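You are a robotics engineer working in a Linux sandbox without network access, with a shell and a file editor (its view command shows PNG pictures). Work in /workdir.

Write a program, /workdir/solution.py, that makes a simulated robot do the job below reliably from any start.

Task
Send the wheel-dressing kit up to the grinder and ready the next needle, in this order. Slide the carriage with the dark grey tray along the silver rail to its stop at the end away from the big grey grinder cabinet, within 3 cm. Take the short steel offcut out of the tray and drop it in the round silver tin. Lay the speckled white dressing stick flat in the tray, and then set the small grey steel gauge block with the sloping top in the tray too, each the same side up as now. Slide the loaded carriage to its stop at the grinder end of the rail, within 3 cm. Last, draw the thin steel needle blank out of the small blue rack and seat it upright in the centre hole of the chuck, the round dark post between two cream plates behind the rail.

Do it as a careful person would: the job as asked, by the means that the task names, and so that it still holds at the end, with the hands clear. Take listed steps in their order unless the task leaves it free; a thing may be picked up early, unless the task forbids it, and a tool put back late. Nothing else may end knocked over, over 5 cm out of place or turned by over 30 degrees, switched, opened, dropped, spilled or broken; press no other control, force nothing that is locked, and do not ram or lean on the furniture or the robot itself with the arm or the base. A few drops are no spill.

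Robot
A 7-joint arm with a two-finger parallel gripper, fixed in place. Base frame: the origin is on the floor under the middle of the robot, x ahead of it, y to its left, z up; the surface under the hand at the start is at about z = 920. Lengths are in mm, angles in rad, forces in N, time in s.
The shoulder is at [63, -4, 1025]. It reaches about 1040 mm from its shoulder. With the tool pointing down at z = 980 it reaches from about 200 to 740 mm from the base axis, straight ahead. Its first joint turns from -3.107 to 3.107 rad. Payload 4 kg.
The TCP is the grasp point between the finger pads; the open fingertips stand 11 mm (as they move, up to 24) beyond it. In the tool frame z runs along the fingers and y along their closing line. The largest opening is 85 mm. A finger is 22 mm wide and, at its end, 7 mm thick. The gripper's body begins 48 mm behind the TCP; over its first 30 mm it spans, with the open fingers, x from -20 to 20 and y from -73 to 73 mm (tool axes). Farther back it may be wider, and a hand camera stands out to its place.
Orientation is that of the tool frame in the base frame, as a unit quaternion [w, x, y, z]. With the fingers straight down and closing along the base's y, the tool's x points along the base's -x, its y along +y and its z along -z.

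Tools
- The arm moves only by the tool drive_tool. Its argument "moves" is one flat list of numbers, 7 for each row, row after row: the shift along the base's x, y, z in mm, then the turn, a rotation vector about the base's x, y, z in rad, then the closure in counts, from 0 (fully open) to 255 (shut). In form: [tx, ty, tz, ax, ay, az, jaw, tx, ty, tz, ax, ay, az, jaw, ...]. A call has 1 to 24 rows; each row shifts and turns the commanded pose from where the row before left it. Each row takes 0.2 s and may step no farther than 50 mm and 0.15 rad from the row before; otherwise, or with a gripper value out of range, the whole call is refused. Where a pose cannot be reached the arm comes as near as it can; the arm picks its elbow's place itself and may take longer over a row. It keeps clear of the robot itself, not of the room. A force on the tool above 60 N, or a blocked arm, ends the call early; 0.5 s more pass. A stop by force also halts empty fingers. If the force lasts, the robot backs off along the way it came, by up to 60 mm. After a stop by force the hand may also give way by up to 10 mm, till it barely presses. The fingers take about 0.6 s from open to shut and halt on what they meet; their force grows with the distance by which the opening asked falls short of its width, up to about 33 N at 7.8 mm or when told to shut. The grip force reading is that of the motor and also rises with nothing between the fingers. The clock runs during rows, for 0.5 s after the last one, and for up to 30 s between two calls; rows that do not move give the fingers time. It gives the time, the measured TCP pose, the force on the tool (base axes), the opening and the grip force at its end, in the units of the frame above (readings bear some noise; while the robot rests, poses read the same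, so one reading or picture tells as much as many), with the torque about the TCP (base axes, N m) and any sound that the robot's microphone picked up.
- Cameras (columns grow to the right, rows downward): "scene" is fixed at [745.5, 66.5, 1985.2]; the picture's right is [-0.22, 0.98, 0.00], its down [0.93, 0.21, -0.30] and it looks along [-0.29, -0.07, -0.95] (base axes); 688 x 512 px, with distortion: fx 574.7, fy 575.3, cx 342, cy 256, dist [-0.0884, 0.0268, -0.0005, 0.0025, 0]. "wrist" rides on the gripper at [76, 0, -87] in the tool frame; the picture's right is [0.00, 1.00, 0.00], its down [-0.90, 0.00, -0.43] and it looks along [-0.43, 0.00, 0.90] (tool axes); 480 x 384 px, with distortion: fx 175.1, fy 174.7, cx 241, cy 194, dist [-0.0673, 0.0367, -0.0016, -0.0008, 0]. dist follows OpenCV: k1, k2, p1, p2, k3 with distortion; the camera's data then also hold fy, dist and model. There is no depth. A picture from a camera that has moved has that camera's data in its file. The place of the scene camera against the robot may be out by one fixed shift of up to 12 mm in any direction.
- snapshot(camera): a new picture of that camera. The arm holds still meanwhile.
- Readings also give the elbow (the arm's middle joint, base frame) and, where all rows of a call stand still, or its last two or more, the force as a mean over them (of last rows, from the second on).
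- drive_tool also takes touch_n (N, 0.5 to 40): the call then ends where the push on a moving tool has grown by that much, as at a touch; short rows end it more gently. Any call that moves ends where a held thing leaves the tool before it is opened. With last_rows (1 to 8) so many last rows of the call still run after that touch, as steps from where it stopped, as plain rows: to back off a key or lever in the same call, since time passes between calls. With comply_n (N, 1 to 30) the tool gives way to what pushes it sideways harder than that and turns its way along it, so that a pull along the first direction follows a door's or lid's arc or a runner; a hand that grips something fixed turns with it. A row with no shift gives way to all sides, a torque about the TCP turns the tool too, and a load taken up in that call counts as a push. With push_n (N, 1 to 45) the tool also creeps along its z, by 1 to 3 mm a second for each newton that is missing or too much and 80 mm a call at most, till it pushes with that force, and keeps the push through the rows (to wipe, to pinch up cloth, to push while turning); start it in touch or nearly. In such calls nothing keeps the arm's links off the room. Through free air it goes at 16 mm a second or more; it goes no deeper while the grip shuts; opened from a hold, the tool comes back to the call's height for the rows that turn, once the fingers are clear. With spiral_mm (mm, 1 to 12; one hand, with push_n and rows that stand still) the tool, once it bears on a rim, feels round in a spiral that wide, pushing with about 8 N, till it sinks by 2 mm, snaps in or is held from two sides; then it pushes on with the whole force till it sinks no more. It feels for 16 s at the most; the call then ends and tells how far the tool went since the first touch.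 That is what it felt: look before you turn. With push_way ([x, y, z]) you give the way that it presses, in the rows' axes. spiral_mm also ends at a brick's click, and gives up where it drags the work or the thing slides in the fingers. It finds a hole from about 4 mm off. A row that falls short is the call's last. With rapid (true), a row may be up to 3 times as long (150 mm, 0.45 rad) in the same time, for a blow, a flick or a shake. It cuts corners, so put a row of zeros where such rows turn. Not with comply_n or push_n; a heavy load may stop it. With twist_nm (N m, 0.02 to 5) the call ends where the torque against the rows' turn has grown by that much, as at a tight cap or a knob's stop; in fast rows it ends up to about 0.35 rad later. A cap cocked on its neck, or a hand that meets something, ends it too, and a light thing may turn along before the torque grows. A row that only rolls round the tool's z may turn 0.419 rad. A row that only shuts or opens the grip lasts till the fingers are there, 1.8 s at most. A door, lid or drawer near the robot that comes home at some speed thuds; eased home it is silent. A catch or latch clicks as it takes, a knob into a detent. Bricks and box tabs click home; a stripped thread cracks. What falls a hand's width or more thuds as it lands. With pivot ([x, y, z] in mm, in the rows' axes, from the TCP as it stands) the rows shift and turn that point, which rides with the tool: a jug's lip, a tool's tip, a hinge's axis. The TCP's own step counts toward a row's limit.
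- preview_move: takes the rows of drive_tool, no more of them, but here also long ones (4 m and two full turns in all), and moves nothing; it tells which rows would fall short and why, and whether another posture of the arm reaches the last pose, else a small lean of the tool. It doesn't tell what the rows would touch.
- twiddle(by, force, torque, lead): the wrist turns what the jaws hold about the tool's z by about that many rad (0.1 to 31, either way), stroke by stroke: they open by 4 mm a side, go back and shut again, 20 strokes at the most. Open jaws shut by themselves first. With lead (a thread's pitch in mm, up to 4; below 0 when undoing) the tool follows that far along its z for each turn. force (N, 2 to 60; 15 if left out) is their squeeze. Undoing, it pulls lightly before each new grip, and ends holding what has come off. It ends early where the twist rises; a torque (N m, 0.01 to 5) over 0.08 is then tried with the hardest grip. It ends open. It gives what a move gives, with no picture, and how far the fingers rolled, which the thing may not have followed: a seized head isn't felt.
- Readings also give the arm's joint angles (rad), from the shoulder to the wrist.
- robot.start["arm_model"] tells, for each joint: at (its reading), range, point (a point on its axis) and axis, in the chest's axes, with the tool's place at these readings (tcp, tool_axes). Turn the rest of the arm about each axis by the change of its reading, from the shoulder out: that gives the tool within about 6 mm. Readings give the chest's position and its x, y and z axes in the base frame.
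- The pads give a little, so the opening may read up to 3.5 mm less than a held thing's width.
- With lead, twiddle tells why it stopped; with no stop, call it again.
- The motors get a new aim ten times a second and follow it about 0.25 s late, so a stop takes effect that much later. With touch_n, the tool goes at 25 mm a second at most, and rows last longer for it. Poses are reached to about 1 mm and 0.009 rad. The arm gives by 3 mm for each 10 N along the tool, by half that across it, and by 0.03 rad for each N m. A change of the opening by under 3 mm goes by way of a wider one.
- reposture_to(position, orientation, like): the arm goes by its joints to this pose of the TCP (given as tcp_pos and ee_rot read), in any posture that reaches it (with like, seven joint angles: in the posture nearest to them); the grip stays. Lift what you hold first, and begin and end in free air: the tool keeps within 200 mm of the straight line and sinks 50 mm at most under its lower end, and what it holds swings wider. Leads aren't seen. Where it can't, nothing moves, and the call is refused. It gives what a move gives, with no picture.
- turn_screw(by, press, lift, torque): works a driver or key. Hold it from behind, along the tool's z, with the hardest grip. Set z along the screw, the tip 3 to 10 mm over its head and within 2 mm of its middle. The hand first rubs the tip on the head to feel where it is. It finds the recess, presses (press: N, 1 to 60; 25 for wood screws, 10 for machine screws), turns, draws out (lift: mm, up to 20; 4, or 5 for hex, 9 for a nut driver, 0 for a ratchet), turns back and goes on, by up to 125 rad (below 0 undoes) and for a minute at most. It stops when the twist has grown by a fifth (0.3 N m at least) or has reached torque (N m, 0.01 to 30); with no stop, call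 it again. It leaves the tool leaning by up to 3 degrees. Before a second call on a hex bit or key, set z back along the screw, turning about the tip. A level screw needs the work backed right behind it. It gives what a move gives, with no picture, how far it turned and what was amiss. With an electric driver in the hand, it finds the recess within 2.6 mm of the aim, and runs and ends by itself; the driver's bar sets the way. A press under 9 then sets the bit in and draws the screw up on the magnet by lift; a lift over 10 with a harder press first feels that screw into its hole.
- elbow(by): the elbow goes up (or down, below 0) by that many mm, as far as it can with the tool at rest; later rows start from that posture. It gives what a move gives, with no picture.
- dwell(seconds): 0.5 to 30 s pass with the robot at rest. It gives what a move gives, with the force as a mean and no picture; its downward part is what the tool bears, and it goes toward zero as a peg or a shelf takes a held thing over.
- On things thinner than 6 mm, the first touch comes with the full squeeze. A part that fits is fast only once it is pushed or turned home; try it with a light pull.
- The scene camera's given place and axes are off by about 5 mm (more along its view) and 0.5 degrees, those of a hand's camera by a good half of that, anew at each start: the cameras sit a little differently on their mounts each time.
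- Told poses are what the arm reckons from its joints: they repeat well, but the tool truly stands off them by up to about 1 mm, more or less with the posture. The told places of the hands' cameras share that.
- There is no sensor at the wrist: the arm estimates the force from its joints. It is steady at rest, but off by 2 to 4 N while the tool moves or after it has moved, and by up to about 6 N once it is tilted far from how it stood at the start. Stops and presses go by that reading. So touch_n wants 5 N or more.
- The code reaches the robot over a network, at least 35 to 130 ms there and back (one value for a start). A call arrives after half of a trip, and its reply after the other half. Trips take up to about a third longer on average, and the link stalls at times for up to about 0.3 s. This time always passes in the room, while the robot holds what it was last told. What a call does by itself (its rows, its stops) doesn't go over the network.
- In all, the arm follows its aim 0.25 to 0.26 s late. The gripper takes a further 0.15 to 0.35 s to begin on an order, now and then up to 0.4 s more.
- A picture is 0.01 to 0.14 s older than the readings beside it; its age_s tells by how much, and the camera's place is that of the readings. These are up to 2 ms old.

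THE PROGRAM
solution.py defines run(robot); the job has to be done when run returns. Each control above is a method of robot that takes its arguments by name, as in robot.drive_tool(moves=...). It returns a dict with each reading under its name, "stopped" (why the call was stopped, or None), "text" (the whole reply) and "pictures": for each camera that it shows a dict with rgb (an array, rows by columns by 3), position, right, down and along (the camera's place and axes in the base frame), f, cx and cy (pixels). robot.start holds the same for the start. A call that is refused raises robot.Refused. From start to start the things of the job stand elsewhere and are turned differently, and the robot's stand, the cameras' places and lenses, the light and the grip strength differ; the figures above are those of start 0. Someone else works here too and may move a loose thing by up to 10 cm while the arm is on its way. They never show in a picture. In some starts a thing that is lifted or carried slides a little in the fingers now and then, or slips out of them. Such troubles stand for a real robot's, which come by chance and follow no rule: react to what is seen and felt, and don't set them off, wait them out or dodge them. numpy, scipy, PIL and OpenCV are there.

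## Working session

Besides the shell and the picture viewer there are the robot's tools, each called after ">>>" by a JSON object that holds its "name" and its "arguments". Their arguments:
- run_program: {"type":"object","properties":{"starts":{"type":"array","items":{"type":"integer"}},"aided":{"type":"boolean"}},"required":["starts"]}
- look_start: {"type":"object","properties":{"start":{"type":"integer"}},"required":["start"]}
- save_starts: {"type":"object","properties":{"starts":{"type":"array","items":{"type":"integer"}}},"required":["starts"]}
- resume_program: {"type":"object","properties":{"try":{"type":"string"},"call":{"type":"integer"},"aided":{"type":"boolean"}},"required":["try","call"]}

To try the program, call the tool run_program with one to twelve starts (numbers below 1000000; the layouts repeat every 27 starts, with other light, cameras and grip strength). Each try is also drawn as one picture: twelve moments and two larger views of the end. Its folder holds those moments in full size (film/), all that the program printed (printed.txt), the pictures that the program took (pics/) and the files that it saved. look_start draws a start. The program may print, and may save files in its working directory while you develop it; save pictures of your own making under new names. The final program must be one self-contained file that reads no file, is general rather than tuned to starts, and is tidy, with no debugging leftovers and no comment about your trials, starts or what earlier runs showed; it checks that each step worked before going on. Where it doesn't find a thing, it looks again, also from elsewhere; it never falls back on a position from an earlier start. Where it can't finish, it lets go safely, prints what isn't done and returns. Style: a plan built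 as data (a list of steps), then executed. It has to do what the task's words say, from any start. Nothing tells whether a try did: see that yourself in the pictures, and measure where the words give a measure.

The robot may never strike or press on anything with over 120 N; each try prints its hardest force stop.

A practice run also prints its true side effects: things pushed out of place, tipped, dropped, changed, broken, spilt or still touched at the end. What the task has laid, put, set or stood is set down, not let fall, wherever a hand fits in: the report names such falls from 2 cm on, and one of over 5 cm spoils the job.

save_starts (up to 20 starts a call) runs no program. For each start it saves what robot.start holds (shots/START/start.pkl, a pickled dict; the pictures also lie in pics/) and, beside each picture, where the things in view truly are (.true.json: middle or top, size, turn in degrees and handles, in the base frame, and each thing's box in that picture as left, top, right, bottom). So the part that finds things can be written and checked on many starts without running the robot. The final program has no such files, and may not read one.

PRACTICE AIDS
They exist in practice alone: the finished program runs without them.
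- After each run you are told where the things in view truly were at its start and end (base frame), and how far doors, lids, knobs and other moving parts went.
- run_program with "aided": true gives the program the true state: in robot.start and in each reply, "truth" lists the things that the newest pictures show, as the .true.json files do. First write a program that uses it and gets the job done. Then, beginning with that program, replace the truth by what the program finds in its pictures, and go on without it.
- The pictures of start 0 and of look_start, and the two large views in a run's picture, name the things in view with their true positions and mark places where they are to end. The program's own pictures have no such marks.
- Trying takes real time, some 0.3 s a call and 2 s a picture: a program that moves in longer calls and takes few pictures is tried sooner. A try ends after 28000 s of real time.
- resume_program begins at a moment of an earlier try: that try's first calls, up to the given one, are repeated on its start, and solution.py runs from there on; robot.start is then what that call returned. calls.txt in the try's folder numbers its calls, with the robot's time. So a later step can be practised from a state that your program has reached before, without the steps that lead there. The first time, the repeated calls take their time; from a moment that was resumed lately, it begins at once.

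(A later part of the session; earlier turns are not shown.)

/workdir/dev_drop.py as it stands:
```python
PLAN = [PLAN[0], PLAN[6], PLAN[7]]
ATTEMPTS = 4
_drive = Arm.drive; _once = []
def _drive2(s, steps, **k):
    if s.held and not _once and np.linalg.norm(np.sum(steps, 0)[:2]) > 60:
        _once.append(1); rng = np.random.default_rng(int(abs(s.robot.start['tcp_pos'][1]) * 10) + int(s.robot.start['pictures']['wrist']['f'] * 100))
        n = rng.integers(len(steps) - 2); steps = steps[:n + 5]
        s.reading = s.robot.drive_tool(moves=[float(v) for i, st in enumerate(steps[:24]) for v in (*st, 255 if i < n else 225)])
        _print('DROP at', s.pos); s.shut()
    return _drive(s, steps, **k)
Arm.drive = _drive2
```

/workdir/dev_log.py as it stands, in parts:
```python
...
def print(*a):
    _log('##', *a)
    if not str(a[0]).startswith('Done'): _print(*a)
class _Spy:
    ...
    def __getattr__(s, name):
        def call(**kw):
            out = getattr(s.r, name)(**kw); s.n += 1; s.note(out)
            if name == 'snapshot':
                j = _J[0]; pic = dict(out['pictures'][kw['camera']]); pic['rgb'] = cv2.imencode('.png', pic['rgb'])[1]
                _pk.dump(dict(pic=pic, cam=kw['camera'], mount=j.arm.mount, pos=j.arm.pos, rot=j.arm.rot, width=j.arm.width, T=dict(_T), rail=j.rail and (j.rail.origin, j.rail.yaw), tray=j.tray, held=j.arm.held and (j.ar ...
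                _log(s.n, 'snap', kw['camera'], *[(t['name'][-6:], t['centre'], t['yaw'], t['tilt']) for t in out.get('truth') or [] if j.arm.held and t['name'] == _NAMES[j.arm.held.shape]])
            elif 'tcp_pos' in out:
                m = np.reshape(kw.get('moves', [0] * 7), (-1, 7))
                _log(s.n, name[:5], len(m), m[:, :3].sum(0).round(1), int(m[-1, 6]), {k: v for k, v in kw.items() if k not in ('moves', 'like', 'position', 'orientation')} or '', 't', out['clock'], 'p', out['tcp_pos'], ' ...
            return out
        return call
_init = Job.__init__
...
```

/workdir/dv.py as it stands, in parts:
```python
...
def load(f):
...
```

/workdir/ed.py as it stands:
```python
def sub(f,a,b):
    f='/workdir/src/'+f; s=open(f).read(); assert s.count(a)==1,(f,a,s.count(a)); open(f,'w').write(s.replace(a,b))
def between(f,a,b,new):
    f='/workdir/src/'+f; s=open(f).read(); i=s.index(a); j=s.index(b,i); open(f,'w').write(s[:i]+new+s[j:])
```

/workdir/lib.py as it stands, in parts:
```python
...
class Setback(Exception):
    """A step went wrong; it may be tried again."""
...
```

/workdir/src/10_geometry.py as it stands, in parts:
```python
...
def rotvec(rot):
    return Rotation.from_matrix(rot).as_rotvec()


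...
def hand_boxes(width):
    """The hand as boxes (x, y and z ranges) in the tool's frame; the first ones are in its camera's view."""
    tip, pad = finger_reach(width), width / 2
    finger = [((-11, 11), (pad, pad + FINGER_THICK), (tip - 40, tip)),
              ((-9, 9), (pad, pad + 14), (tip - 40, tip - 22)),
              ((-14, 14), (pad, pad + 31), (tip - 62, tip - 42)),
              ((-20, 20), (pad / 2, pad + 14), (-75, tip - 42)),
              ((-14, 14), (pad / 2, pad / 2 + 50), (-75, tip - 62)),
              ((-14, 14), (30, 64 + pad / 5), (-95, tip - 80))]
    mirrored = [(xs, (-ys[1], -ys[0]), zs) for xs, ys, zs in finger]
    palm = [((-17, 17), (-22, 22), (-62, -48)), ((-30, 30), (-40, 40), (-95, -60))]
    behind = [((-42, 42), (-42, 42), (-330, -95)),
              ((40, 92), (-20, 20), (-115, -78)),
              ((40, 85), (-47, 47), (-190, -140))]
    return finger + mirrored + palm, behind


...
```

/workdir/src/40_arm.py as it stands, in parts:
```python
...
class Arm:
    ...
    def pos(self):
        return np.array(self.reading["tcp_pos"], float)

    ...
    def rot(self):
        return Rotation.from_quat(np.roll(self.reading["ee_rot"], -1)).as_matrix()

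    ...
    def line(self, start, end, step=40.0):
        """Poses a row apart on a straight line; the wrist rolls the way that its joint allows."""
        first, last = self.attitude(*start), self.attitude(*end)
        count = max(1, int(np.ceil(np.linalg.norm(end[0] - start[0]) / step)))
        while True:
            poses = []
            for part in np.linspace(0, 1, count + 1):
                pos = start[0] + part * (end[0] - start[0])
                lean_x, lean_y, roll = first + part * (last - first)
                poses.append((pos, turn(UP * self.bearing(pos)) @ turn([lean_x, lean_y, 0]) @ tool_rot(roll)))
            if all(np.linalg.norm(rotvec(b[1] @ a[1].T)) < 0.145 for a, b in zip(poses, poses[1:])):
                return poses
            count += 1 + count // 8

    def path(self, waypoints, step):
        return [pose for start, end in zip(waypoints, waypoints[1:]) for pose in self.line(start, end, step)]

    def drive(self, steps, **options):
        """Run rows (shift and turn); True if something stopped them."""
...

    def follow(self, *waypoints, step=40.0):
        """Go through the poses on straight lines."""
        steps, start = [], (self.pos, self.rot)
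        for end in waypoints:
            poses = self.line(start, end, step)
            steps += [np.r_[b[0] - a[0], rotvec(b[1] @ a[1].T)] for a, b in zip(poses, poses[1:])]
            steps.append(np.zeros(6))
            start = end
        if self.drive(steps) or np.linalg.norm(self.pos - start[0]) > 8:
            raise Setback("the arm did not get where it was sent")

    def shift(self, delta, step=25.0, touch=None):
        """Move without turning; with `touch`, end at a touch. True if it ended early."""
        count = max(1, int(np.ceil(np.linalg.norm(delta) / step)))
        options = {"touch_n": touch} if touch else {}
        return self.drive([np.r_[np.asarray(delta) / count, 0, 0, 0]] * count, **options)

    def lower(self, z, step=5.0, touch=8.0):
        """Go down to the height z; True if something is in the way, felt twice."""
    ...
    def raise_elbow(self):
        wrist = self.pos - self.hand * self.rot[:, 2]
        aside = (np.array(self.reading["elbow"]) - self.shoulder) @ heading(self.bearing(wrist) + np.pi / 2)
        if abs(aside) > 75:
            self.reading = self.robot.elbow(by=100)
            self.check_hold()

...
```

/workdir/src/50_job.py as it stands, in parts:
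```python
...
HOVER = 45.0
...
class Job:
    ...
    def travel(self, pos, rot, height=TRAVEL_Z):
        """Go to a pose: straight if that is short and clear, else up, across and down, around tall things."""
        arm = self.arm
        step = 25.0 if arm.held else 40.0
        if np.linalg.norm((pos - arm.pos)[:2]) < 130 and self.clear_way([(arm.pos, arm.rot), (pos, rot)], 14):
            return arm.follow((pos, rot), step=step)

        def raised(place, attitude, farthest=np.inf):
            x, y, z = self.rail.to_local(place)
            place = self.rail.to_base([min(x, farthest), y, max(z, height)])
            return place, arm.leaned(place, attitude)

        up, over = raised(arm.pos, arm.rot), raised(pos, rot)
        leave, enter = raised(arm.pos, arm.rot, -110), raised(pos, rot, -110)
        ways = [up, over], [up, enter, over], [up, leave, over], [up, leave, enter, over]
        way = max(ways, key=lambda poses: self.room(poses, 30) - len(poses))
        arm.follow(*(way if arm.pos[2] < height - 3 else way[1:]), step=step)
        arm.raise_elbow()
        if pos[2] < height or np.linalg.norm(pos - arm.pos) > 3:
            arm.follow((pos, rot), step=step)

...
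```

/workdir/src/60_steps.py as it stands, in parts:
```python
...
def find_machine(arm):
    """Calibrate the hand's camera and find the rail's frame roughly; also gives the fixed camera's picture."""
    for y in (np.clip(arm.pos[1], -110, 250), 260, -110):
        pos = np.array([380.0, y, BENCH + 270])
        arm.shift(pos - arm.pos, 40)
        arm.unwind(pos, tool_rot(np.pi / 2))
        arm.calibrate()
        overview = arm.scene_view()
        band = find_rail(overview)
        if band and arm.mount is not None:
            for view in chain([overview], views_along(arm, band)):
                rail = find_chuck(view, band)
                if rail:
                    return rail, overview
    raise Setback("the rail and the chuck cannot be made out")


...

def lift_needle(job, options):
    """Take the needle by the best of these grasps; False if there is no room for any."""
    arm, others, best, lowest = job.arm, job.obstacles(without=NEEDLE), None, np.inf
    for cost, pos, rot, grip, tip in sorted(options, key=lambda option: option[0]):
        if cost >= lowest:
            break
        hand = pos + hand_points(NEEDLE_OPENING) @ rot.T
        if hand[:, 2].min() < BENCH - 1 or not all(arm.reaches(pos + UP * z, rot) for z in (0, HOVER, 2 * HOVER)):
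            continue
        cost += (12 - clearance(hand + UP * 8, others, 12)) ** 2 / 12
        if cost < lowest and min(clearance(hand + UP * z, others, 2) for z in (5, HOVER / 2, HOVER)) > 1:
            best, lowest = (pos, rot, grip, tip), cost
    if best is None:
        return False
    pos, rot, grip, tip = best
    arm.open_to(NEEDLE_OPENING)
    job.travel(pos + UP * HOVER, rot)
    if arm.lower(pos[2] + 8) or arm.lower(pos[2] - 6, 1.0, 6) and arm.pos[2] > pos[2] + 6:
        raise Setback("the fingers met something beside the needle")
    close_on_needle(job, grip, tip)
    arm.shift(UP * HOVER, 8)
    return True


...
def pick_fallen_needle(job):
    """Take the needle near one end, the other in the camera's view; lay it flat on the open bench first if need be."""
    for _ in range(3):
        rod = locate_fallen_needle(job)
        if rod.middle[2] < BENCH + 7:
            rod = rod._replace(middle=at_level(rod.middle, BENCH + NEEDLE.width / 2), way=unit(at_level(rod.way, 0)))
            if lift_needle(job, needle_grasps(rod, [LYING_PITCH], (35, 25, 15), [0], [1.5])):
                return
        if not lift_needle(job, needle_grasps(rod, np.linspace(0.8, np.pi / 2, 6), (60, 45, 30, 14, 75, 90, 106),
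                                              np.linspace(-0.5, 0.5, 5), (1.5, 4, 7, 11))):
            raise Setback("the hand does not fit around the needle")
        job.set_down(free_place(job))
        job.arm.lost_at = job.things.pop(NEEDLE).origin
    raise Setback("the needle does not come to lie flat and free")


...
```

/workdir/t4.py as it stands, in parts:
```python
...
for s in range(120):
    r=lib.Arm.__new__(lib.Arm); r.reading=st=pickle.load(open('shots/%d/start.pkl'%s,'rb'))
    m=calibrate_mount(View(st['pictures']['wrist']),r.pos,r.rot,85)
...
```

View /workdir/runs/018_start33/film.png

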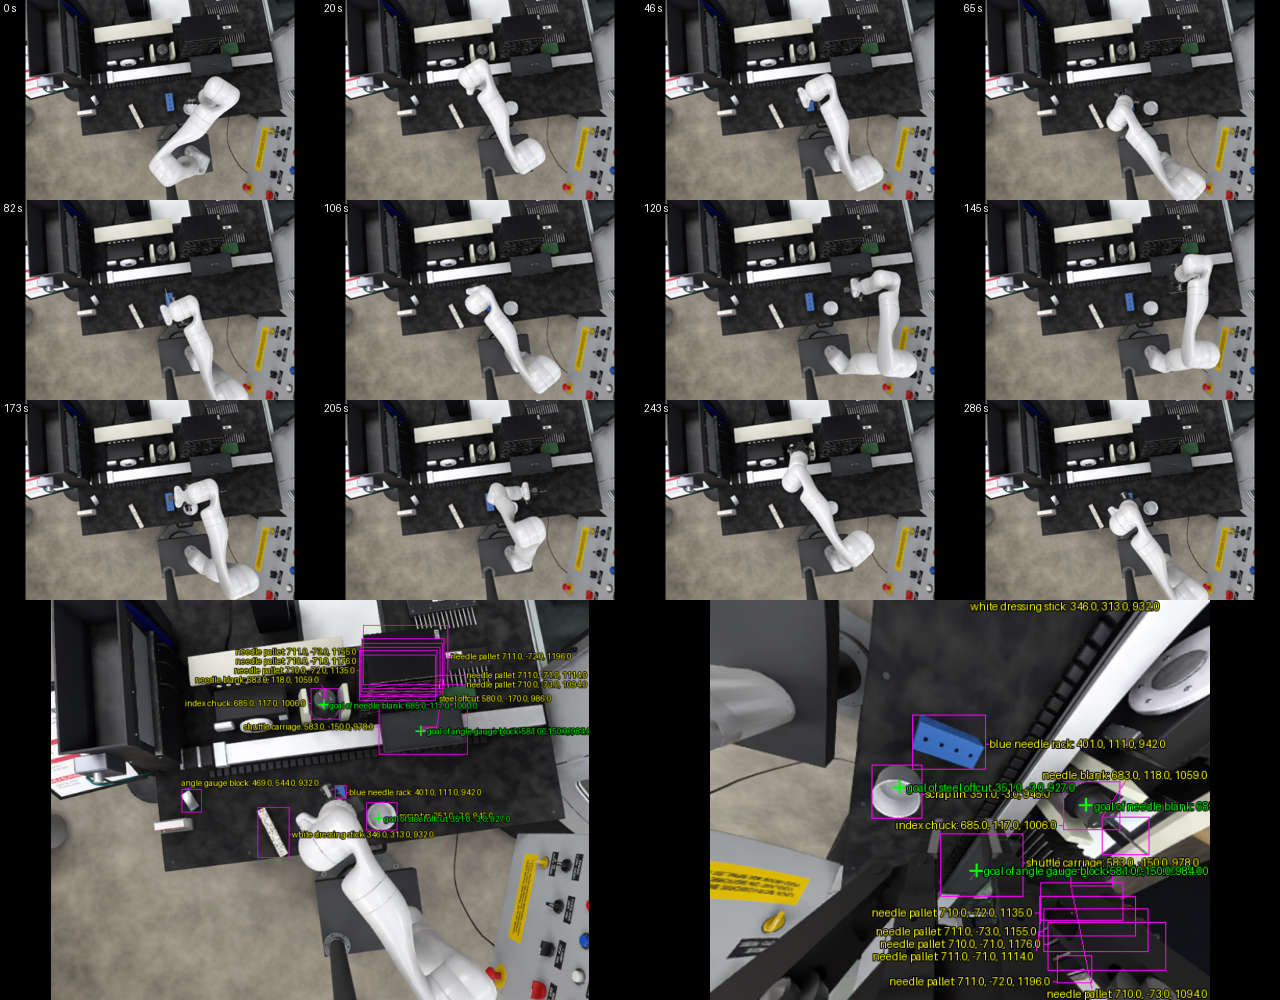

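```bash
cd /workdir; python3 - <<'E'
import json,glob,collections,numpy as np,re
P=collections.defaultdict(list)
for f in glob.glob('shots/*/pics/*.true.json'):
    j=json.load(open(f))
    for t in (j if isinstance(j,list) else j['things']): P[t['name']].append(t.get('centre') or t['top'])
for k,v in P.items():
    if any(w in k for w in('key','button','switch','stop')): print(k,len(v),np.min(v,0),np.max(v,0))
for run in sorted(glob.glob('runs/01[56]_start*')):
    R=[(float(m[2]),m[1]) for m in re.finditer(r' p (\[.*?\]).* q3 (\S+)',open(run+'/log.txt').read())]
    print(run[5:],min(R),max(R))
E
grep -h -B1 " elbow " runs/018_start33/log.txt | cut -c1-140 | head -12
```

```text
start button 38 [ 113. -428. 1220.] [ 213. -328. 1220.]
stop button 14 [  38. -400. 1220.] [ 138. -300. 1220.]
speed switch 54 [ 115. -423. 1100.] [ 215. -323. 1100.]
coolant switch 26 [  16. -386. 1100.] [ 116. -336. 1100.]
mode switch 54 [ 115. -423. 1000.] [ 215. -323. 1000.]
lamp switch 14 [ -37. -347. 1100.] [  13. -247. 1100.]
reset button 8 [  13. -371. 1220.] [  63. -271. 1220.]
main switch 8 [-135. -310. 1100.] [ -85. -260. 1100.]
shuttle button 2 [ -62. -343. 1220.] [ -62. -343. 1220.]
measure button 2 [-137. -315. 1220.] [-137. -315. 1220.]
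015_start10 (-0.302, '[312.5, 158.2, 1002.0]') (0.913, '[494.6, -192.8, 1104.9]')
015_start11 (-0.339, '[496.9, 162.9, 1135.6]') (1.497, '[379.6, 98.6, 1189.9]')
015_start12 (-0.396, '[379.8, 193.3, 1189.9]') (0.691, '[548.2, -253.9, 1003.8]')
015_start13 (-0.693, '[359.3, 383.3, 1104.2]') (0.543, '[495.3, -244.0, 1104.8]')
015_start14 (-0.297, '[489.0, 208.9, 1134.8]') (0.826, '[547.7, -203.1, 1003.7]')
015_start15 (-0.602, '[489.8, 249.6, 1134.6]') (0.531, '[385.6, -256.4, 1104.1]')
015_start16 (-0.565, '[492.8, 205.7, 1135.4]') (0.506, '[277.5, -201.5, 1104.5]')
015_start17 (-0.515, '[379.8, 166.0, 1189.9]') (0.586, '[546.9, -210.2, 1049.0]')
015_start7 (-0.501, '[442.6, 201.7, 1136.3]') (0.368, '[494.7, -194.6, 1104.3]')
015_start9 (-0.778, '[274.1, 73.2, 947.4]') (0.674, '[495.6, -193.7, 1104.5]')
016_start18 (-0.447, '[487.3, 207.5, 1135.0]') (0.721, '[546.8, -210.8, 1049.7]')
016_start19 (-0.574, '[363.0, 211.0, 1002.2]') (0.644, '[543.5, -144.5, 1104.7]')
016_start20 (-0.393, '[389.6, 220.4, 1160.1]') (0.84, '[547.8, -151.2, 1003.4]')
016_start21 (-0.424, '[543.1, 164.0, 1134.5]') (1.51, '[379.7, 65.6, 1189.5]')
016_start22 (-1.154, '[371.4, 228.4, 1157.4]') (1.272, '[379.7, 75.6, 1190.1]')
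016_start23 (-0.546, '[415.2, 137.7, 1003.6]') (0.459, '[598.6, -203.3, 1003.9]')
016_start24 (-0.541, '[495.6, 163.9, 1134.8]') (1.241, '[379.9, -40.9, 1190.3]')
016_start25 (-1.48, '[452.7, 91.7, 1105.2]') (0.607, '[598.6, 391.1, 1106.0]')
016_start26 (-0.401, '[446.9, 236.2, 1116.7]') (0.656, '[598.7, -201.8, 1004.0]')
95 drive 9 [-271.7 -126.6  -54.6] 200  t 163.9 p [398.1, 41.1, 1104.6] F [2.2, 1.1, 0.6] w 17.9 q3 -1.262 
96 elbow 1 [0 0 0] 0 {'by': 100} t 165.2 p [397.6, 41.0, 1104.8] F [1.8, 1.5, 0.8] w 17.9 q3 -1.031 
--
112 drive 13 [ -39.  -365.4    9.5] 200  t 183.1 p [455.9, -242.3, 1105.4] F [1.8, 1.6, 1.0] w 17.9 q3 -0.935 
113 elbow 1 [0 0 0] 0 {'by': 100} t 184.7 p [455.7, -242.0, 1105.4] F [1.3, 1.9, 1.6] w 17.9 q3 -0.574 
--
130 drive 8 [37.5 88.1  0. ] 255  t 217.8 p [558.9, 167.1, 1099.3] F [-0.9, 0.6, 0.2] w 3.2 q3 -0.661 
131 elbow 1 [0 0 0] 0 {'by': 100} t 219.4 p [558.9, 167.1, 1099.6] F [-2.8, 1.0, 0.5] w 3.2 q3 -0.264 
```

```bash
cd /workdir && cat > e1.py <<'E'
from ed import *
between('40_arm.py','    def follow(self','    def shift(self','''    def follow(self, *waypoints, step=40.0):
        """Go through the poses on straight lines, in stages: leaning the tool swings the elbow out."""
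        stage = []
        for pose in self.path([(self.pos, self.rot), *waypoints], step)[1:]:
            if stage and pose[1][:, 2] @ self.rot[:, 2] < np.cos(0.36):
                self.go_through(stage)
                stage = []
            stage.append(pose)
        self.go_through(stage + stage[-1:])

    def go_through(self, poses):
        pairs = zip([(self.pos, self.rot)] + poses, poses)
        stopped = self.drive([np.r_[b[0] - a[0], rotvec(b[1] @ a[1].T)] for a, b in pairs])
        if stopped or np.linalg.norm(self.pos - poses[-1][0]) > 8:
            raise Setback("the arm did not get where it was sent")
        self.raise_elbow()

''')
sub('40_arm.py','elbow(by=100)','elbow(by=300)')
sub('40_arm.py','< 0.145 for a, b','< 0.135 for a, b')
sub('50_job.py','        arm.raise_elbow()\n','')
sub('60_steps.py','''    for y in (np.clip(arm.pos[1], -110, 250), 260, -110):
''','''    arm.raise_elbow()
    for y in (np.clip(arm.pos[1], -110, 250), 260, -110):
''')
sub('10_geometry.py','((-42, 42), (-42, 42), (-330, -95))','((-46, 46), (-46, 46), (-330, -95))')
sub('60_steps.py','''def lift_needle(job, options):
    """Take the needle by the best of these grasps; False if there is no room for any."""''','''def lift_needle(job, options, sink):
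    """Take the needle by the best of these grasps; False if all would sink deeper than that into something."""''')
sub('60_steps.py','for z in (5, HOVER / 2, HOVER)','for z in (sink, HOVER / 2, HOVER)')
sub('60_steps.py','(35, 25, 15), [0], [1.5])):','(35, 25, 15), [0], [1.5]), -6):')
sub('60_steps.py','(1.5, 4, 7, 11))):','(1.5, 4, 7)), 5):')
E
python3 e1.py; python3 - <<'E'
s=open('dev_log.py').read()
s=s.replace("'q3', out['joint angles'][2],","'q3', out['joint angles'][2], 'e', np.int32(out['elbow']),")
s=s.replace("            return out\n        return call","                if out['elbow'][1] < -200 and out['elbow'][2] < 1360 and out['elbow'][0] < 200: print('ELBOW', s.n, out['elbow'])\n            return out\n        return call")
open('dev_log.py','w').write(s)
import pickle,numpy as np
E=np.array([pickle.load(open('shots/%d/start.pkl'%s,'rb'))['elbow'] for s in range(120)]); print(E[np.argsort(E[:,1])[[0,5,10,15,20,-10,-5,-1]]])
E
python3 build.py dev_log.py dev_drop.py
```

```text
[[ 118.8 -183.1 1398.9]
 [ 169.  -152.  1402. ]
 [ 124.  -137.  1417.9]
 [ 138.9 -131.1 1417.1]
 [ 125.1 -108.1 1426.1]
 [ 144.1   65.2 1431.9]
 [ 129.9   90.2 1430.1]
 [ 143.   179.  1395.9]]
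```

>>> {"name": "run_program", "arguments": {"starts": [32,33,39,40,41,42], "aided": true}}

```text
start 32: the program ran to its end; ended at 265 s after 179 calls; force stops 0; side effects: none; picture: runs/019_start32/film.png
truly, at the start (base frame, mm): shuttle carriage middle [583.0, -100.0, 978.0], slid to 250.0 (shut 0.0, open 600.0); steel offcut middle [580.0, -120.0, 986.0], turned 0.0 degrees; scrap tin middle [400.0, -89.0, 945.0], turned -77.0 degrees; white dressing stick middle [496.0, 375.0, 932.0], turned 99.0 degrees; shuttle tray top [581.0, -100.0, 984.0], turned -90.0 degrees; angle gauge block middle [363.0, 308.0, 932.0], turned -178.0 degrees; needle blank middle [406.0, 98.0, 986.0], turned -90.0 degrees; index chuck bore top [685.0, 167.0, 1000.0], turned -90.0 degrees; blue needle rack middle [440.0, 100.0, 942.0], turned 0.0 degrees; needle pallet middle [710.0, -21.0, 1176.0], turned -90.0 degrees; needle pallet middle [711.0, -22.0, 1196.0], turned -90.0 degrees; needle pallet middle [711.0, -23.0, 1155.0], turned -89.0 degrees; needle pallet middle [710.0, -22.0, 1135.0], turned -90.0 degrees; needle pallet middle [711.0, -21.0, 1114.0], turned -91.0 degrees; needle pallet middle [710.0, -23.0, 1094.0], turned -90.0 degrees; needle pallet middle [711.0, -22.0, 1073.0], turned -90.0 degrees
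truly, at the end (base frame, mm): shuttle carriage middle [583.0, -100.0, 978.0], slid to 250.0 (shut 0.0, open 600.0); steel offcut middle [580.0, -120.0, 986.0], turned 0.0 degrees; scrap tin middle [400.0, -89.0, 945.0], turned -77.0 degrees; white dressing stick middle [496.0, 375.0, 932.0], turned 99.0 degrees; shuttle tray top [581.0, -100.0, 984.0], turned -90.0 degrees; angle gauge block middle [363.0, 308.0, 932.0], turned -178.0 degrees; needle blank middle [421.0, 256.0, 922.0], turned 167.0 degrees; index chuck bore top [685.0, 167.0, 1000.0], turned -90.0 degrees; blue needle rack middle [440.0, 100.0, 942.0], turned 0.0 degrees; white index wheel middle [654.0, 368.0, 975.0], turned to 0.0 degrees (shut 0.0, open 240.0); index chuck middle [685.0, 167.0, 1006.0], turned to 0.0 degrees (shut 0.0, open 240.0); needle pallet middle [711.0, -21.0, 992.0], turned -90.0 degrees; needle pallet middle [711.0, -22.0, 951.0], turned -90.0 degrees; needle pallet middle [710.0, -22.0, 1012.0], turned -90.0 degrees; needle pallet middle [710.0, -21.0, 930.0], turned -90.0 degrees; banded card pack middle [402.0, 645.0, 957.0], turned -90.0 degrees
truly, parts that move: shuttle carriage slides from 0 (shut) to 600 (open) mm: 250 at the start, 250 to 250 on the way, 250 at the end; index chuck turns from 0 (shut) to 240 (open) degrees: 0 at the start, 0 to 0 on the way, 0 at the end; white index wheel turns from 0 (shut) to 240 (open) degrees: 0 at the start, 0 to 0 on the way, 0 at the end
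DROP at [ 528.8  165.  1079. ]
seat the needle in the chuck: the needle slipped out of the fingers
seat the needle in the chuck: the needle slipped out of the fingers
seat the needle in the chuck: the needle slipped out of the fingers
seat the needle in the chuck: the fingers did not close on the needle
While letting go: the arm did not get where it was sent
Not done: seat the needle in the chuck; take the hand away

start 33: the program ran to its end; ended at 136 s after 79 calls; force stops 0; side effects: none; picture: runs/019_start33/film.png
truly, at the start (base frame, mm): shuttle carriage middle [583.0, -150.0, 978.0], slid to 250.0 (shut 0.0, open 600.0); steel offcut middle [580.0, -170.0, 986.0], turned 0.0 degrees; scrap tin middle [351.0, -3.0, 945.0], turned 104.0 degrees; white dressing stick middle [346.0, 313.0, 932.0], turned -160.0 degrees; shuttle tray top [581.0, -150.0, 984.0], turned -90.0 degrees; angle gauge block middle [469.0, 544.0, 932.0], turned 119.0 degrees; needle blank middle [366.0, 109.0, 986.0], turned -90.0 degrees; index chuck bore top [685.0, 117.0, 1000.0], turned -90.0 degrees; blue needle rack middle [400.0, 111.0, 942.0], turned 0.0 degrees; needle pallet middle [710.0, -71.0, 1176.0], turned -90.0 degrees; needle pallet middle [711.0, -72.0, 1196.0], turned -90.0 degrees; needle pallet middle [711.0, -73.0, 1155.0], turned -89.0 degrees; needle pallet middle [710.0, -72.0, 1135.0], turned -90.0 degrees; needle pallet middle [711.0, -71.0, 1114.0], turned -91.0 degrees; needle pallet middle [710.0, -73.0, 1094.0], turned -90.0 degrees; needle pallet middle [711.0, -72.0, 1073.0], turned -90.0 degrees
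truly, at the end (base frame, mm): shuttle carriage middle [583.0, -150.0, 978.0], slid to 250.0 (shut 0.0, open 600.0); steel offcut middle [580.0, -170.0, 986.0], turned 0.0 degrees; scrap tin middle [351.0, -3.0, 945.0], turned 104.0 degrees; white dressing stick middle [346.0, 313.0, 932.0], turned -160.0 degrees; shuttle tray top [581.0, -150.0, 984.0], turned -90.0 degrees; angle gauge block middle [469.0, 544.0, 932.0], turned 119.0 degrees; needle blank middle [684.0, 115.0, 1059.0], turned -91.0 degrees; index chuck bore top [685.0, 117.0, 1000.0], turned -90.0 degrees; blue needle rack middle [400.0, 112.0, 942.0], turned 0.0 degrees; index chuck middle [685.0, 117.0, 1006.0], turned to 0.0 degrees (shut 0.0, open 240.0); needle pallet middle [710.0, -71.0, 1176.0], turned -90.0 degrees; needle pallet middle [710.0, -72.0, 1135.0], turned -90.0 degrees; needle pallet middle [711.0, -73.0, 1155.0], turned -89.0 degrees; needle pallet middle [711.0, -72.0, 1196.0], turned -90.0 degrees; needle pallet middle [711.0, -71.0, 1114.0], turned -91.0 degrees; needle pallet middle [710.0, -73.0, 1094.0], turned -90.0 degrees
truly, parts that move: shuttle carriage slides from 0 (shut) to 600 (open) mm: 250 at the start, 250 to 250 on the way, 250 at the end; index chuck turns from 0 (shut) to 240 (open) degrees: 0 at the start, 0 to 0 on the way, 0 at the end; white index wheel turns from 0 (shut) to 240 (open) degrees: 0 at the start, 0 to 0 on the way, 0 at the end
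DROP at [ 412.2  117.2 1081.6]
seat the needle in the chuck: the needle slipped out of the fingers

start 39: the program ran to its end; ended at 206 s after 119 calls; force stops 0; side effects: none; picture: runs/019_start39/film.png
truly, at the start (base frame, mm): shuttle carriage middle [583.0, -150.0, 978.0], slid to 250.0 (shut 0.0, open 600.0); steel offcut middle [580.0, -170.0, 986.0], turned 0.0 degrees; scrap tin middle [350.0, -66.0, 945.0], turned 155.0 degrees; white dressing stick middle [397.0, 456.0, 932.0], turned -11.0 degrees; shuttle tray top [581.0, -150.0, 984.0], turned -90.0 degrees; angle gauge block middle [355.0, 196.0, 932.0], turned 86.0 degrees; needle blank middle [366.0, 93.0, 986.0], turned -90.0 degrees; index chuck bore top [685.0, 117.0, 1000.0], turned -90.0 degrees; speed switch middle [165.0, -423.0, 1100.0], turned to 0.0 degrees (shut 0.0, open 90.0); mode switch middle [165.0, -423.0, 1000.0], turned to 0.0 degrees (shut 0.0, open 90.0); lamp switch middle [-37.0, -347.0, 1100.0], turned to 90.0 degrees (shut 0.0, open 90.0); needle pallet middle [710.0, -71.0, 1176.0], turned -91.0 degrees; needle pallet middle [711.0, -72.0, 1196.0], turned -90.0 degrees; sponge middle [672.0, -306.0, 936.0]; needle pallet middle [711.0, -73.0, 1155.0], turned -90.0 degrees; needle pallet middle [710.0, -72.0, 1135.0], turned -90.0 degrees
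truly, at the end (base frame, mm): shuttle carriage middle [583.0, -150.0, 978.0], slid to 250.0 (shut 0.0, open 600.0); steel offcut middle [580.0, -170.0, 986.0], turned 0.0 degrees; scrap tin middle [350.0, -66.0, 945.0], turned 155.0 degrees; white dressing stick middle [397.0, 456.0, 932.0], turned -11.0 degrees; shuttle tray top [581.0, -150.0, 984.0], turned -90.0 degrees; angle gauge block middle [355.0, 196.0, 932.0], turned 86.0 degrees; needle blank middle [685.0, 119.0, 1059.0], turned -73.0 degrees; index chuck bore top [685.0, 117.0, 1000.0], turned -90.0 degrees; blue needle rack middle [401.0, 96.0, 942.0], turned -1.0 degrees; index chuck middle [685.0, 117.0, 1006.0], turned to 0.0 degrees (shut 0.0, open 240.0); needle pallet middle [710.0, -71.0, 1176.0], turned -91.0 degrees; needle pallet middle [710.0, -72.0, 1135.0], turned -90.0 degrees; needle pallet middle [711.0, -73.0, 1155.0], turned -90.0 degrees; needle pallet middle [711.0, -72.0, 1196.0], turned -90.0 degrees; needle pallet middle [711.0, -71.0, 1114.0], turned -91.0 degrees; needle pallet middle [710.0, -73.0, 1094.0], turned -90.0 degrees
truly, parts that move: shuttle carriage slides from 0 (shut) to 600 (open) mm: 250 at the start, 250 to 250 on the way, 250 at the end; speed switch turns from 0 (shut) to 90 (open) degrees: 0 at the start, 0 to 0 on the way, 0 at the end; mode switch turns from 0 (shut) to 90 (open) degrees: 0 at the start, 0 to 0 on the way, 0 at the end; lamp switch turns from 0 (shut) to 90 (open) degrees: 90 at the start, 90 to 90 on the way, 90 at the end; index chuck turns from 0 (shut) to 240 (open) degrees: 0 at the start, 0 to 0 on the way, 0 at the end; white index wheel turns from 0 (shut) to 240 (open) degrees: 0 at the start, 0 to 0 on the way, 0 at the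 end
DROP at [ 500.9  123.7 1079.7]
seat the needle in the chuck: the needle slipped out of the fingers

start 40: the program ran to its end; ended at 170 s after 107 calls; force stops 0; side effects: none; picture: runs/019_start40/film.png
truly, at the start (base frame, mm): shuttle carriage middle [533.0, -150.0, 978.0], slid to 250.0 (shut 0.0, open 600.0); steel offcut middle [530.0, -170.0, 986.0], turned 0.0 degrees; scrap tin middle [364.0, -62.0, 945.0], turned -13.0 degrees; white dressing stick middle [302.0, 447.0, 932.0], turned 162.0 degrees; shuttle tray top [531.0, -150.0, 984.0], turned -90.0 degrees; angle gauge block middle [260.0, 328.0, 932.0], turned 168.0 degrees; needle blank middle [316.0, 75.0, 986.0], turned -90.0 degrees; index chuck bore top [635.0, 117.0, 1000.0], turned -90.0 degrees; needle pallet middle [660.0, -71.0, 1176.0], turned -91.0 degrees; needle pallet middle [661.0, -72.0, 1196.0], turned -90.0 degrees; needle pallet middle [661.0, -73.0, 1155.0], turned -90.0 degrees; blue needle rack middle [350.0, 77.0, 942.0], turned 0.0 degrees; needle pallet middle [660.0, -72.0, 1135.0], turned -90.0 degrees; needle pallet middle [661.0, -71.0, 1114.0], turned -91.0 degrees; needle pallet middle [660.0, -73.0, 1094.0], turned -90.0 degrees; needle pallet middle [661.0, -72.0, 1073.0], turned -90.0 degrees
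truly, at the end (base frame, mm): shuttle carriage middle [533.0, -150.0, 978.0], slid to 250.0 (shut 0.0, open 600.0); steel offcut middle [530.0, -170.0, 986.0], turned 0.0 degrees; scrap tin middle [364.0, -62.0, 945.0], turned -13.0 degrees; white dressing stick middle [302.0, 447.0, 932.0], turned 162.0 degrees; shuttle tray top [531.0, -150.0, 984.0], turned -90.0 degrees; angle gauge block middle [260.0, 328.0, 932.0], turned 168.0 degrees; needle blank middle [637.0, 118.0, 1059.0], turned -163.0 degrees; index chuck bore top [635.0, 117.0, 1000.0], turned -90.0 degrees; blue needle rack middle [351.0, 76.0, 942.0], turned 1.0 degrees; index chuck middle [635.0, 117.0, 1006.0], turned to 0.0 degrees (shut 0.0, open 240.0); needle pallet middle [660.0, -71.0, 1176.0], turned -91.0 degrees; needle pallet middle [660.0, -72.0, 1135.0], turned -90.0 degrees; needle pallet middle [661.0, -73.0, 1155.0], turned -90.0 degrees; needle pallet middle [661.0, -72.0, 1196.0], turned -90.0 degrees; needle pallet middle [661.0, -71.0, 1114.0], turned -91.0 degrees; needle pallet middle [660.0, -73.0, 1094.0], turned -90.0 degrees
truly, parts that move: shuttle carriage slides from 0 (shut) to 600 (open) mm: 250 at the start, 250 to 250 on the way, 250 at the end; index chuck turns from 0 (shut) to 240 (open) degrees: 0 at the start, 0 to 0 on the way, 0 at the end; white index wheel turns from 0 (shut) to 240 (open) degrees: 0 at the start, 0 to 0 on the way, 0 at the end
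DROP at [ 477.3  124.1 1080.5]
seat the needle in the chuck: the needle slipped out of the fingers

start 41: the program ran to its end; ended at 238 s after 151 calls; force stops 0; side effects: none; picture: runs/019_start41/film.png
truly, at the start (base frame, mm): shuttle carriage middle [583.0, -100.0, 978.0], slid to 250.0 (shut 0.0, open 600.0); steel offcut middle [580.0, -120.0, 986.0], turned 0.0 degrees; scrap tin middle [414.0, -152.0, 945.0], turned 44.0 degrees; white dressing stick middle [454.0, 126.0, 932.0], turned -93.0 degrees; shuttle tray top [581.0, -100.0, 984.0], turned -90.0 degrees; angle gauge block middle [462.0, 439.0, 932.0], turned 47.0 degrees; needle blank middle [366.0, -3.0, 986.0], turned -90.0 degrees; index chuck bore top [685.0, 167.0, 1000.0], turned -90.0 degrees; blue needle rack middle [400.0, -1.0, 942.0], turned 0.0 degrees; index chuck middle [685.0, 167.0, 1006.0], turned to 0.0 degrees (shut 0.0, open 240.0)
truly, at the end (base frame, mm): shuttle carriage middle [583.0, -100.0, 978.0], slid to 250.0 (shut 0.0, open 600.0); steel offcut middle [580.0, -120.0, 986.0], turned 0.0 degrees; scrap tin middle [414.0, -152.0, 945.0], turned 44.0 degrees; white dressing stick middle [454.0, 126.0, 932.0], turned -93.0 degrees; shuttle tray top [581.0, -100.0, 984.0], turned -90.0 degrees; angle gauge block middle [462.0, 439.0, 932.0], turned 47.0 degrees; needle blank middle [501.0, 53.0, 922.0], turned 25.0 degrees; index chuck bore top [685.0, 167.0, 1000.0], turned -90.0 degrees; blue needle rack middle [400.0, -1.0, 942.0], turned 0.0 degrees; index chuck middle [685.0, 167.0, 1006.0], turned to 0.0 degrees (shut 0.0, open 240.0); needle pallet middle [710.0, -21.0, 1176.0], turned -91.0 degrees; needle pallet middle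 [710.0, -22.0, 1135.0], turned -90.0 degrees; needle pallet middle [711.0, -23.0, 1155.0], turned -90.0 degrees; needle pallet middle [711.0, -22.0, 1196.0], turned -90.0 degrees; needle pallet middle [711.0, -21.0, 1114.0], turned -91.0 degrees; white index wheel middle [654.0, 368.0, 975.0], turned to 0.0 degrees (shut 0.0, open 240.0)
truly, parts that move: shuttle carriage slides from 0 (shut) to 600 (open) mm: 250 at the start, 250 to 250 on the way, 250 at the end; index chuck turns from 0 (shut) to 240 (open) degrees: 0 at the start, 0 to 0 on the way, 0 at the end; white index wheel turns from 0 (shut) to 240 (open) degrees: 0 at the start, 0 to 0 on the way, 0 at the end; speed switch turns from 0 (shut) to 90 (open) degrees: 0 at the start, 0 to 0 on the way, 0 at the end; mode switch turns from 0 (shut) to 90 (open) degrees: 0 at the start, 0 to 0 on the way, 0 at the end
DROP at [ 535.9  155.  1079.7]
seat the needle in the chuck: the needle slipped out of the fingers
seat the needle in the chuck: the fingers did not close on the needle
seat the needle in the chuck: the fingers did not close on the needle
seat the needle in the chuck: the fingers did not close on the needle
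Not done: seat the needle in the chuck; take the hand away

start 42: the program ran to its end; ended at 277 s after 166 calls; force stops 0; side effects: none; picture: runs/019_start42/film.png
truly, at the start (base frame, mm): shuttle carriage middle [583.0, -50.0, 978.0], slid to 250.0 (shut 0.0, open 600.0); steel offcut middle [580.0, -70.0, 986.0], turned 0.0 degrees; scrap tin middle [451.0, -202.0, 945.0], turned 79.0 degrees; white dressing stick middle [421.0, 480.0, 932.0], turned -158.0 degrees; shuttle tray top [581.0, -50.0, 984.0], turned -90.0 degrees; angle gauge block middle [411.0, 313.0, 932.0], turned -130.0 degrees; needle blank middle [366.0, 103.0, 986.0], turned -90.0 degrees; index chuck bore top [685.0, 217.0, 1000.0], turned -90.0 degrees; blue needle rack middle [400.0, 105.0, 942.0], turned 0.0 degrees
truly, at the end (base frame, mm): shuttle carriage middle [583.0, -50.0, 978.0], slid to 250.0 (shut 0.0, open 600.0); steel offcut middle [580.0, -70.0, 986.0], turned 0.0 degrees; scrap tin middle [451.0, -202.0, 945.0], turned 79.0 degrees; white dressing stick middle [421.0, 480.0, 932.0], turned -158.0 degrees; shuttle tray top [581.0, -50.0, 984.0], turned -90.0 degrees; angle gauge block middle [411.0, 313.0, 932.0], turned -130.0 degrees; needle blank middle [685.0, 219.0, 1059.0], turned -119.0 degrees; index chuck bore top [685.0, 217.0, 1000.0], turned -90.0 degrees; blue needle rack middle [400.0, 105.0, 942.0], turned 0.0 degrees; index chuck middle [685.0, 217.0, 1006.0], turned to 0.0 degrees (shut 0.0, open 240.0); needle pallet middle [710.0, 29.0, 1176.0], turned -91.0 degrees; needle pallet middle [710.0, 28.0, 1135.0], turned -90.0 degrees; needle pallet middle [711.0, 27.0, 1155.0], turned -90.0 degrees; needle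 pallet middle [711.0, 28.0, 1196.0], turned -90.0 degrees; needle pallet middle [711.0, 29.0, 1114.0], turned -91.0 degrees; needle pallet middle [710.0, 27.0, 1094.0], turned -90.0 degrees
truly, parts that move: shuttle carriage slides from 0 (shut) to 600 (open) mm: 250 at the start, 250 to 250 on the way, 250 at the end; index chuck turns from 0 (shut) to 240 (open) degrees: 0 at the start, 0 to 0 on the way, 0 at the end; white index wheel turns from 0 (shut) to 240 (open) degrees: 0 at the start, 0 to 0 on the way, 0 at the end; speed switch turns from 0 (shut) to 90 (open) degrees: 0 at the start, 0 to 0 on the way, 0 at the end; mode switch turns from 0 (shut) to 90 (open) degrees: 0 at the start, 0 to 0 on the way, 0 at the end; coolant switch turns from 0 (shut) to 90 (open) degrees: 0 at the start, 0 to 0 on the way, 0 at the end
DROP at [ 487.8  186.  1080.8]
seat the needle in the chuck: the needle slipped out of the fingers
seat the needle in the chuck: the fingers did not close on the needle
```

```bash
cd /workdir && cat > ctx.sh <<'E'
#!/bin/bash
# ctx.sh run pattern before after max
grep -m ${5:-9} -B$3 -A$4 "$2" runs/$1/log.txt | sed -E "s/ +/ /g; s/q3 -?[0-9.]+ e \[[^]]*\]//; s/: the force on the tool.*//; s/'touch_n': //; s/array//g; s/np.float(64|32)//g; s/'name': 'needle blank', //; s/'size': \[[^]]*\], //; s/ t [0-9.]+ p//" | cut -c1-190
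E
chmod +x ctx.sh; ./ctx.sh 019_start32 "## seat\|## While" 7 0 | tail -36; echo; ./ctx.sh 019_start41 "did not close" 9 0 2;  echo; ./ctx.sh 019_start42 "did not close" 9 0 1
```

```text
 close_on_needle None tip [33.62 0.19 68.7 ] 
29 drive 7 [ 1.5 -0.2 49. ] 255 [405.8, 99.6, 1052.0] F [-0.6, 0.9, -1.7] w 3.1  
30 drive 9 [122.4 64.9 28.5] 225 [528.8, 165.0, 1079.0] F [-0.9, -0.8, -0.8] w 9.9  
31 drive 4 [0. 0. 0.] 255 [528.7, 165.1, 1079.6] F [-0.7, -0.5, -1.3] w 0.0  
32 drive 3 [0. 0. 0.] 180 [528.7, 165.1, 1079.6] F [-0.7, -0.6, -1.4] w 24.8  
33 drive 6 [-33. -11.6 75. ] 180 [495.7, 153.4, 1154.7] F [-1.3, 1.5, 0.3] w 24.8  
## seat the needle in the chuck: the needle slipped out of the fingers
--
66 drive 2 [ 3.1 -2.6 -2.6] 200 [529.7, 120.3, 1015.4] F [-1.9, 1.7, -2.3] w 18.3  
67 elbow 1 [0 0 0] 0 {'by': 300} [529.7, 120.7, 1015.5] F [-1.4, 1.6, -2.7] w 18.3  
68 drive 8 [ 0. 0. -37.2] 200 {8.0} [529.8, 120.3, 978.6] F [-2.2, 0.7, -1.1] w 18.3  
69 drive 15 [ 0. 0. -14.3] 200 {6} [529.2, 120.4, 963.5] F [-1.9, 0.2, 1.1] w 18.3  
70 drive 4 [0. 0. 0.] 255 [529.1, 120.4, 963.6] F [-1.9, 0.1, 0.8] w 2.8  
 close_on_needle None tip [76.5 0.09 37.74] 
71 drive 6 [ 0. 0. 45.] 255 [529.2, 120.5, 1008.1] F [-2.1, 0.9, 0.0] w 0.0  stopped in row 6: the held thing left the tool; the commande
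## seat the needle in the chuck: the needle slipped out of the fingers
--
133 drive 6 [ 0. 0. -6.] 200 {6} [424.8, 245.5, 944.1] F [-1.5, -0.9, 1.2] w 18.0  stopped in row 4
134 drive 4 [0. 0. 0.] 255 [424.8, 245.5, 944.2] F [-1.8, -0.3, 0.5] w 2.8  
 close_on_needle None tip [59.94 -1. 23.03] 
135 drive 6 [ 0. 0. 45.] 255 [424.6, 245.6, 989.2] F [-0.2, 0.8, -1.2] w 2.8  
136 drive 5 [-1.2 -2.4 45.4] 255 [423.9, 243.7, 1034.6] F [-1.9, 2.1, -1.5] w 2.8  
137 snap wrist (' blank', [424.0, 242.0, 1012.0], -180.0, 91)
138 drive 17 [ 0. 0. -82.] 255 {8.0} [423.6, 243.5, 1020.6] F [-2.8, 1.4, -2.4] w 0.0  stopped in row 5: the held thing left the tool; the commande heard: thud
## seat the needle in the chuck: the needle slipped out of the fingers
--
172 drive 3 [0. 0. 0.] 200 [347.0, 168.8, 1079.4] F [0.6, 1.9, -1.7] w 18.0  
173 drive 24 [ 73.1 84.3 -87.1] 200 [419.2, 253.3, 993.0] F [-0.6, -1.1, 0.0] w 18.0  
174 drive 2 [ 3. 3.5 -3.6] 200 [422.3, 257.3, 989.1] F [-1.5, -1.2, -0.4] w 18.0  
175 drive 8 [ 0. 0. -37.4] 200 {8.0} [422.0, 256.4, 951.7] F [-0.8, 1.2, 2.3] w 18.0  
176 drive 14 [ 0. 0. -14.] 200 {6} [422.3, 256.7, 943.9] F [-2.2, 1.5, 0.8] w 18.0  stopped in row 13
177 drive 6 [ 0. 0. -6.] 200 {6} [422.2, 256.7, 943.9] F [-2.5, 0.8, 0.2] w 18.0  stopped in row 5
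178 drive 4 [0. 0. 0.] 255 [422.6, 256.8, 946.4] F [-3.0, 0.0, 3.2] w 0.0  
## seat the needle in the chuck: the fingers did not close on the needle
179 drive 7 [-38.3 -88.6 213.6] 255 [417.8, 245.1, 976.4] F [-1.5, 2.9, 0.3] w 0.0  stopped in row 3: the held thing left the tool; the commande
## While letting go: the arm did not get where it was sent

63 snap wrist
 fit_needle Rod(middle=([496.49, 46.77, 918.43]), way=([ 0.47, -0.88, -0.08]), score=(0.92719203)) {'centre': [496.0, 50.0, 922.0], 'yaw': 29.0, 'tilt': 90, 'foot_top_z': [920.0, 923.0]}
64 drive 3 [0. 0. 0.] 200 [500.9, 152.3, 1080.8] F [0.7, 0.2, 1.4] w 17.9  
65 drive 24 [ -4.2 -101.3 -88.4] 200 [495.9, 51.1, 992.1] F [0.6, -0.2, 2.1] w 17.9  
66 drive 2 [-0.2 -4.2 -3.7] 200 [496.0, 47.4, 988.4] F [-0.3, 1.1, 0.6] w 17.9  
67 drive 8 [ 0. 0. -36.7] 200 {8.0} [496.0, 47.6, 951.2] F [-0.3, -0.7, 2.9] w 17.9  
68 drive 14 [ 0. 0. -13.5] 200 {6} [496.2, 47.4, 944.0] F [-0.9, -0.5, 2.9] w 17.9  stopped in row 12
69 drive 6 [ 0. 0. -6.] 200 {6} [496.3, 47.5, 944.0] F [-1.1, -0.1, 2.4] w 17.9  stopped in row 4
70 drive 4 [0. 0. 0.] 255 [497.0, 48.1, 946.5] F [0.1, 0.4, 6.4] w 0.0  
## seat the needle in the chuck: the fingers did not close on the needle
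--
 fit_needle Rod(middle=([496.65, 55.44, 920.98]), way=([ 0.45, -0.89, -0.12]), score=(0.9033342)) {'centre': [499.0, 52.0, 922.0], 'yaw': -153.0, 'tilt': 90, 'foot_top_z': [919.0, 924.0]}
103 drive 3 [0. 0. 0.] 200 [522.8, 132.5, 1079.9] F [0.7, -0.7, 1.1] w 17.9  
104 drive 24 [-25.1 -74. -87.6] 200 [498.4, 57.9, 994.0] F [-0.8, 0.1, 1.2] w 17.9  
105 drive 2 [-1. -3.1 -3.6] 200 [497.8, 55.1, 990.1] F [1.3, 1.8, 2.2] w 17.9  
106 elbow 1 [0 0 0] 0 {'by': 300} [497.7, 55.1, 990.3] F [-0.3, 0.5, 1.0] w 17.9  
107 drive 8 [ 0. 0. -38.6] 200 {8.0} [497.9, 54.9, 951.5] F [0.0, 0.0, 0.4] w 17.9  
108 drive 14 [ 0. 0. -13.8] 200 {6} [497.9, 54.9, 944.1] F [-1.5, 0.2, -0.1] w 17.9  stopped in row 13
109 drive 6 [ 0. 0. -6.] 200 {6} [498.1, 55.0, 944.1] F [-0.8, 0.6, -0.2] w 17.9  stopped in row 4
110 drive 4 [0. 0. 0.] 255 [498.6, 55.1, 946.4] F [-0.3, 0.4, 4.3] w 0.0  
## seat the needle in the chuck: the fingers did not close on the needle

88 snap wrist
 fit_needle Rod(middle=([422.81, -29.09, 923.13]), way=([-0. , -1. , -0.02]), score=(0.85235405)) {'centre': [423.0, -30.0, 922.0], 'yaw': -180.0, 'tilt': 90, 'foot_top_z': [919.0, 924.0]}
89 drive 3 [0. 0. 0.] 200 [476.5, 71.2, 1080.0] F [-0.7, 0.3, 0.0] w 17.9  
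90 drive 24 [-51.5 -96.3 -87.6] 200 [426.4, -25.1, 990.8] F [0.3, 2.0, -0.6] w 17.9  
91 drive 2 [-2.1 -4. -3.7] 200 [425.1, -29.0, 987.4] F [1.2, 1.2, -0.9] w 17.9  
92 drive 8 [ 0. 0. -35.7] 200 {8.0} [424.6, -28.2, 951.2] F [1.8, 0.0, 0.8] w 17.9  
93 drive 14 [ 0. 0. -13.5] 200 {6} [424.2, -29.2, 944.4] F [0.8, 0.4, 0.8] w 17.9  stopped in row 12
94 drive 6 [ 0. 0. -6.] 200 {6} [424.2, -29.2, 944.4] F [1.2, 0.5, 0.1] w 17.9  stopped in row 4
95 drive 4 [0. 0. 0.] 255 [424.2, -29.3, 944.4] F [1.8, 0.4, -0.2] w 0.0  
## seat the needle in the chuck: the fingers did not close on the needle
```

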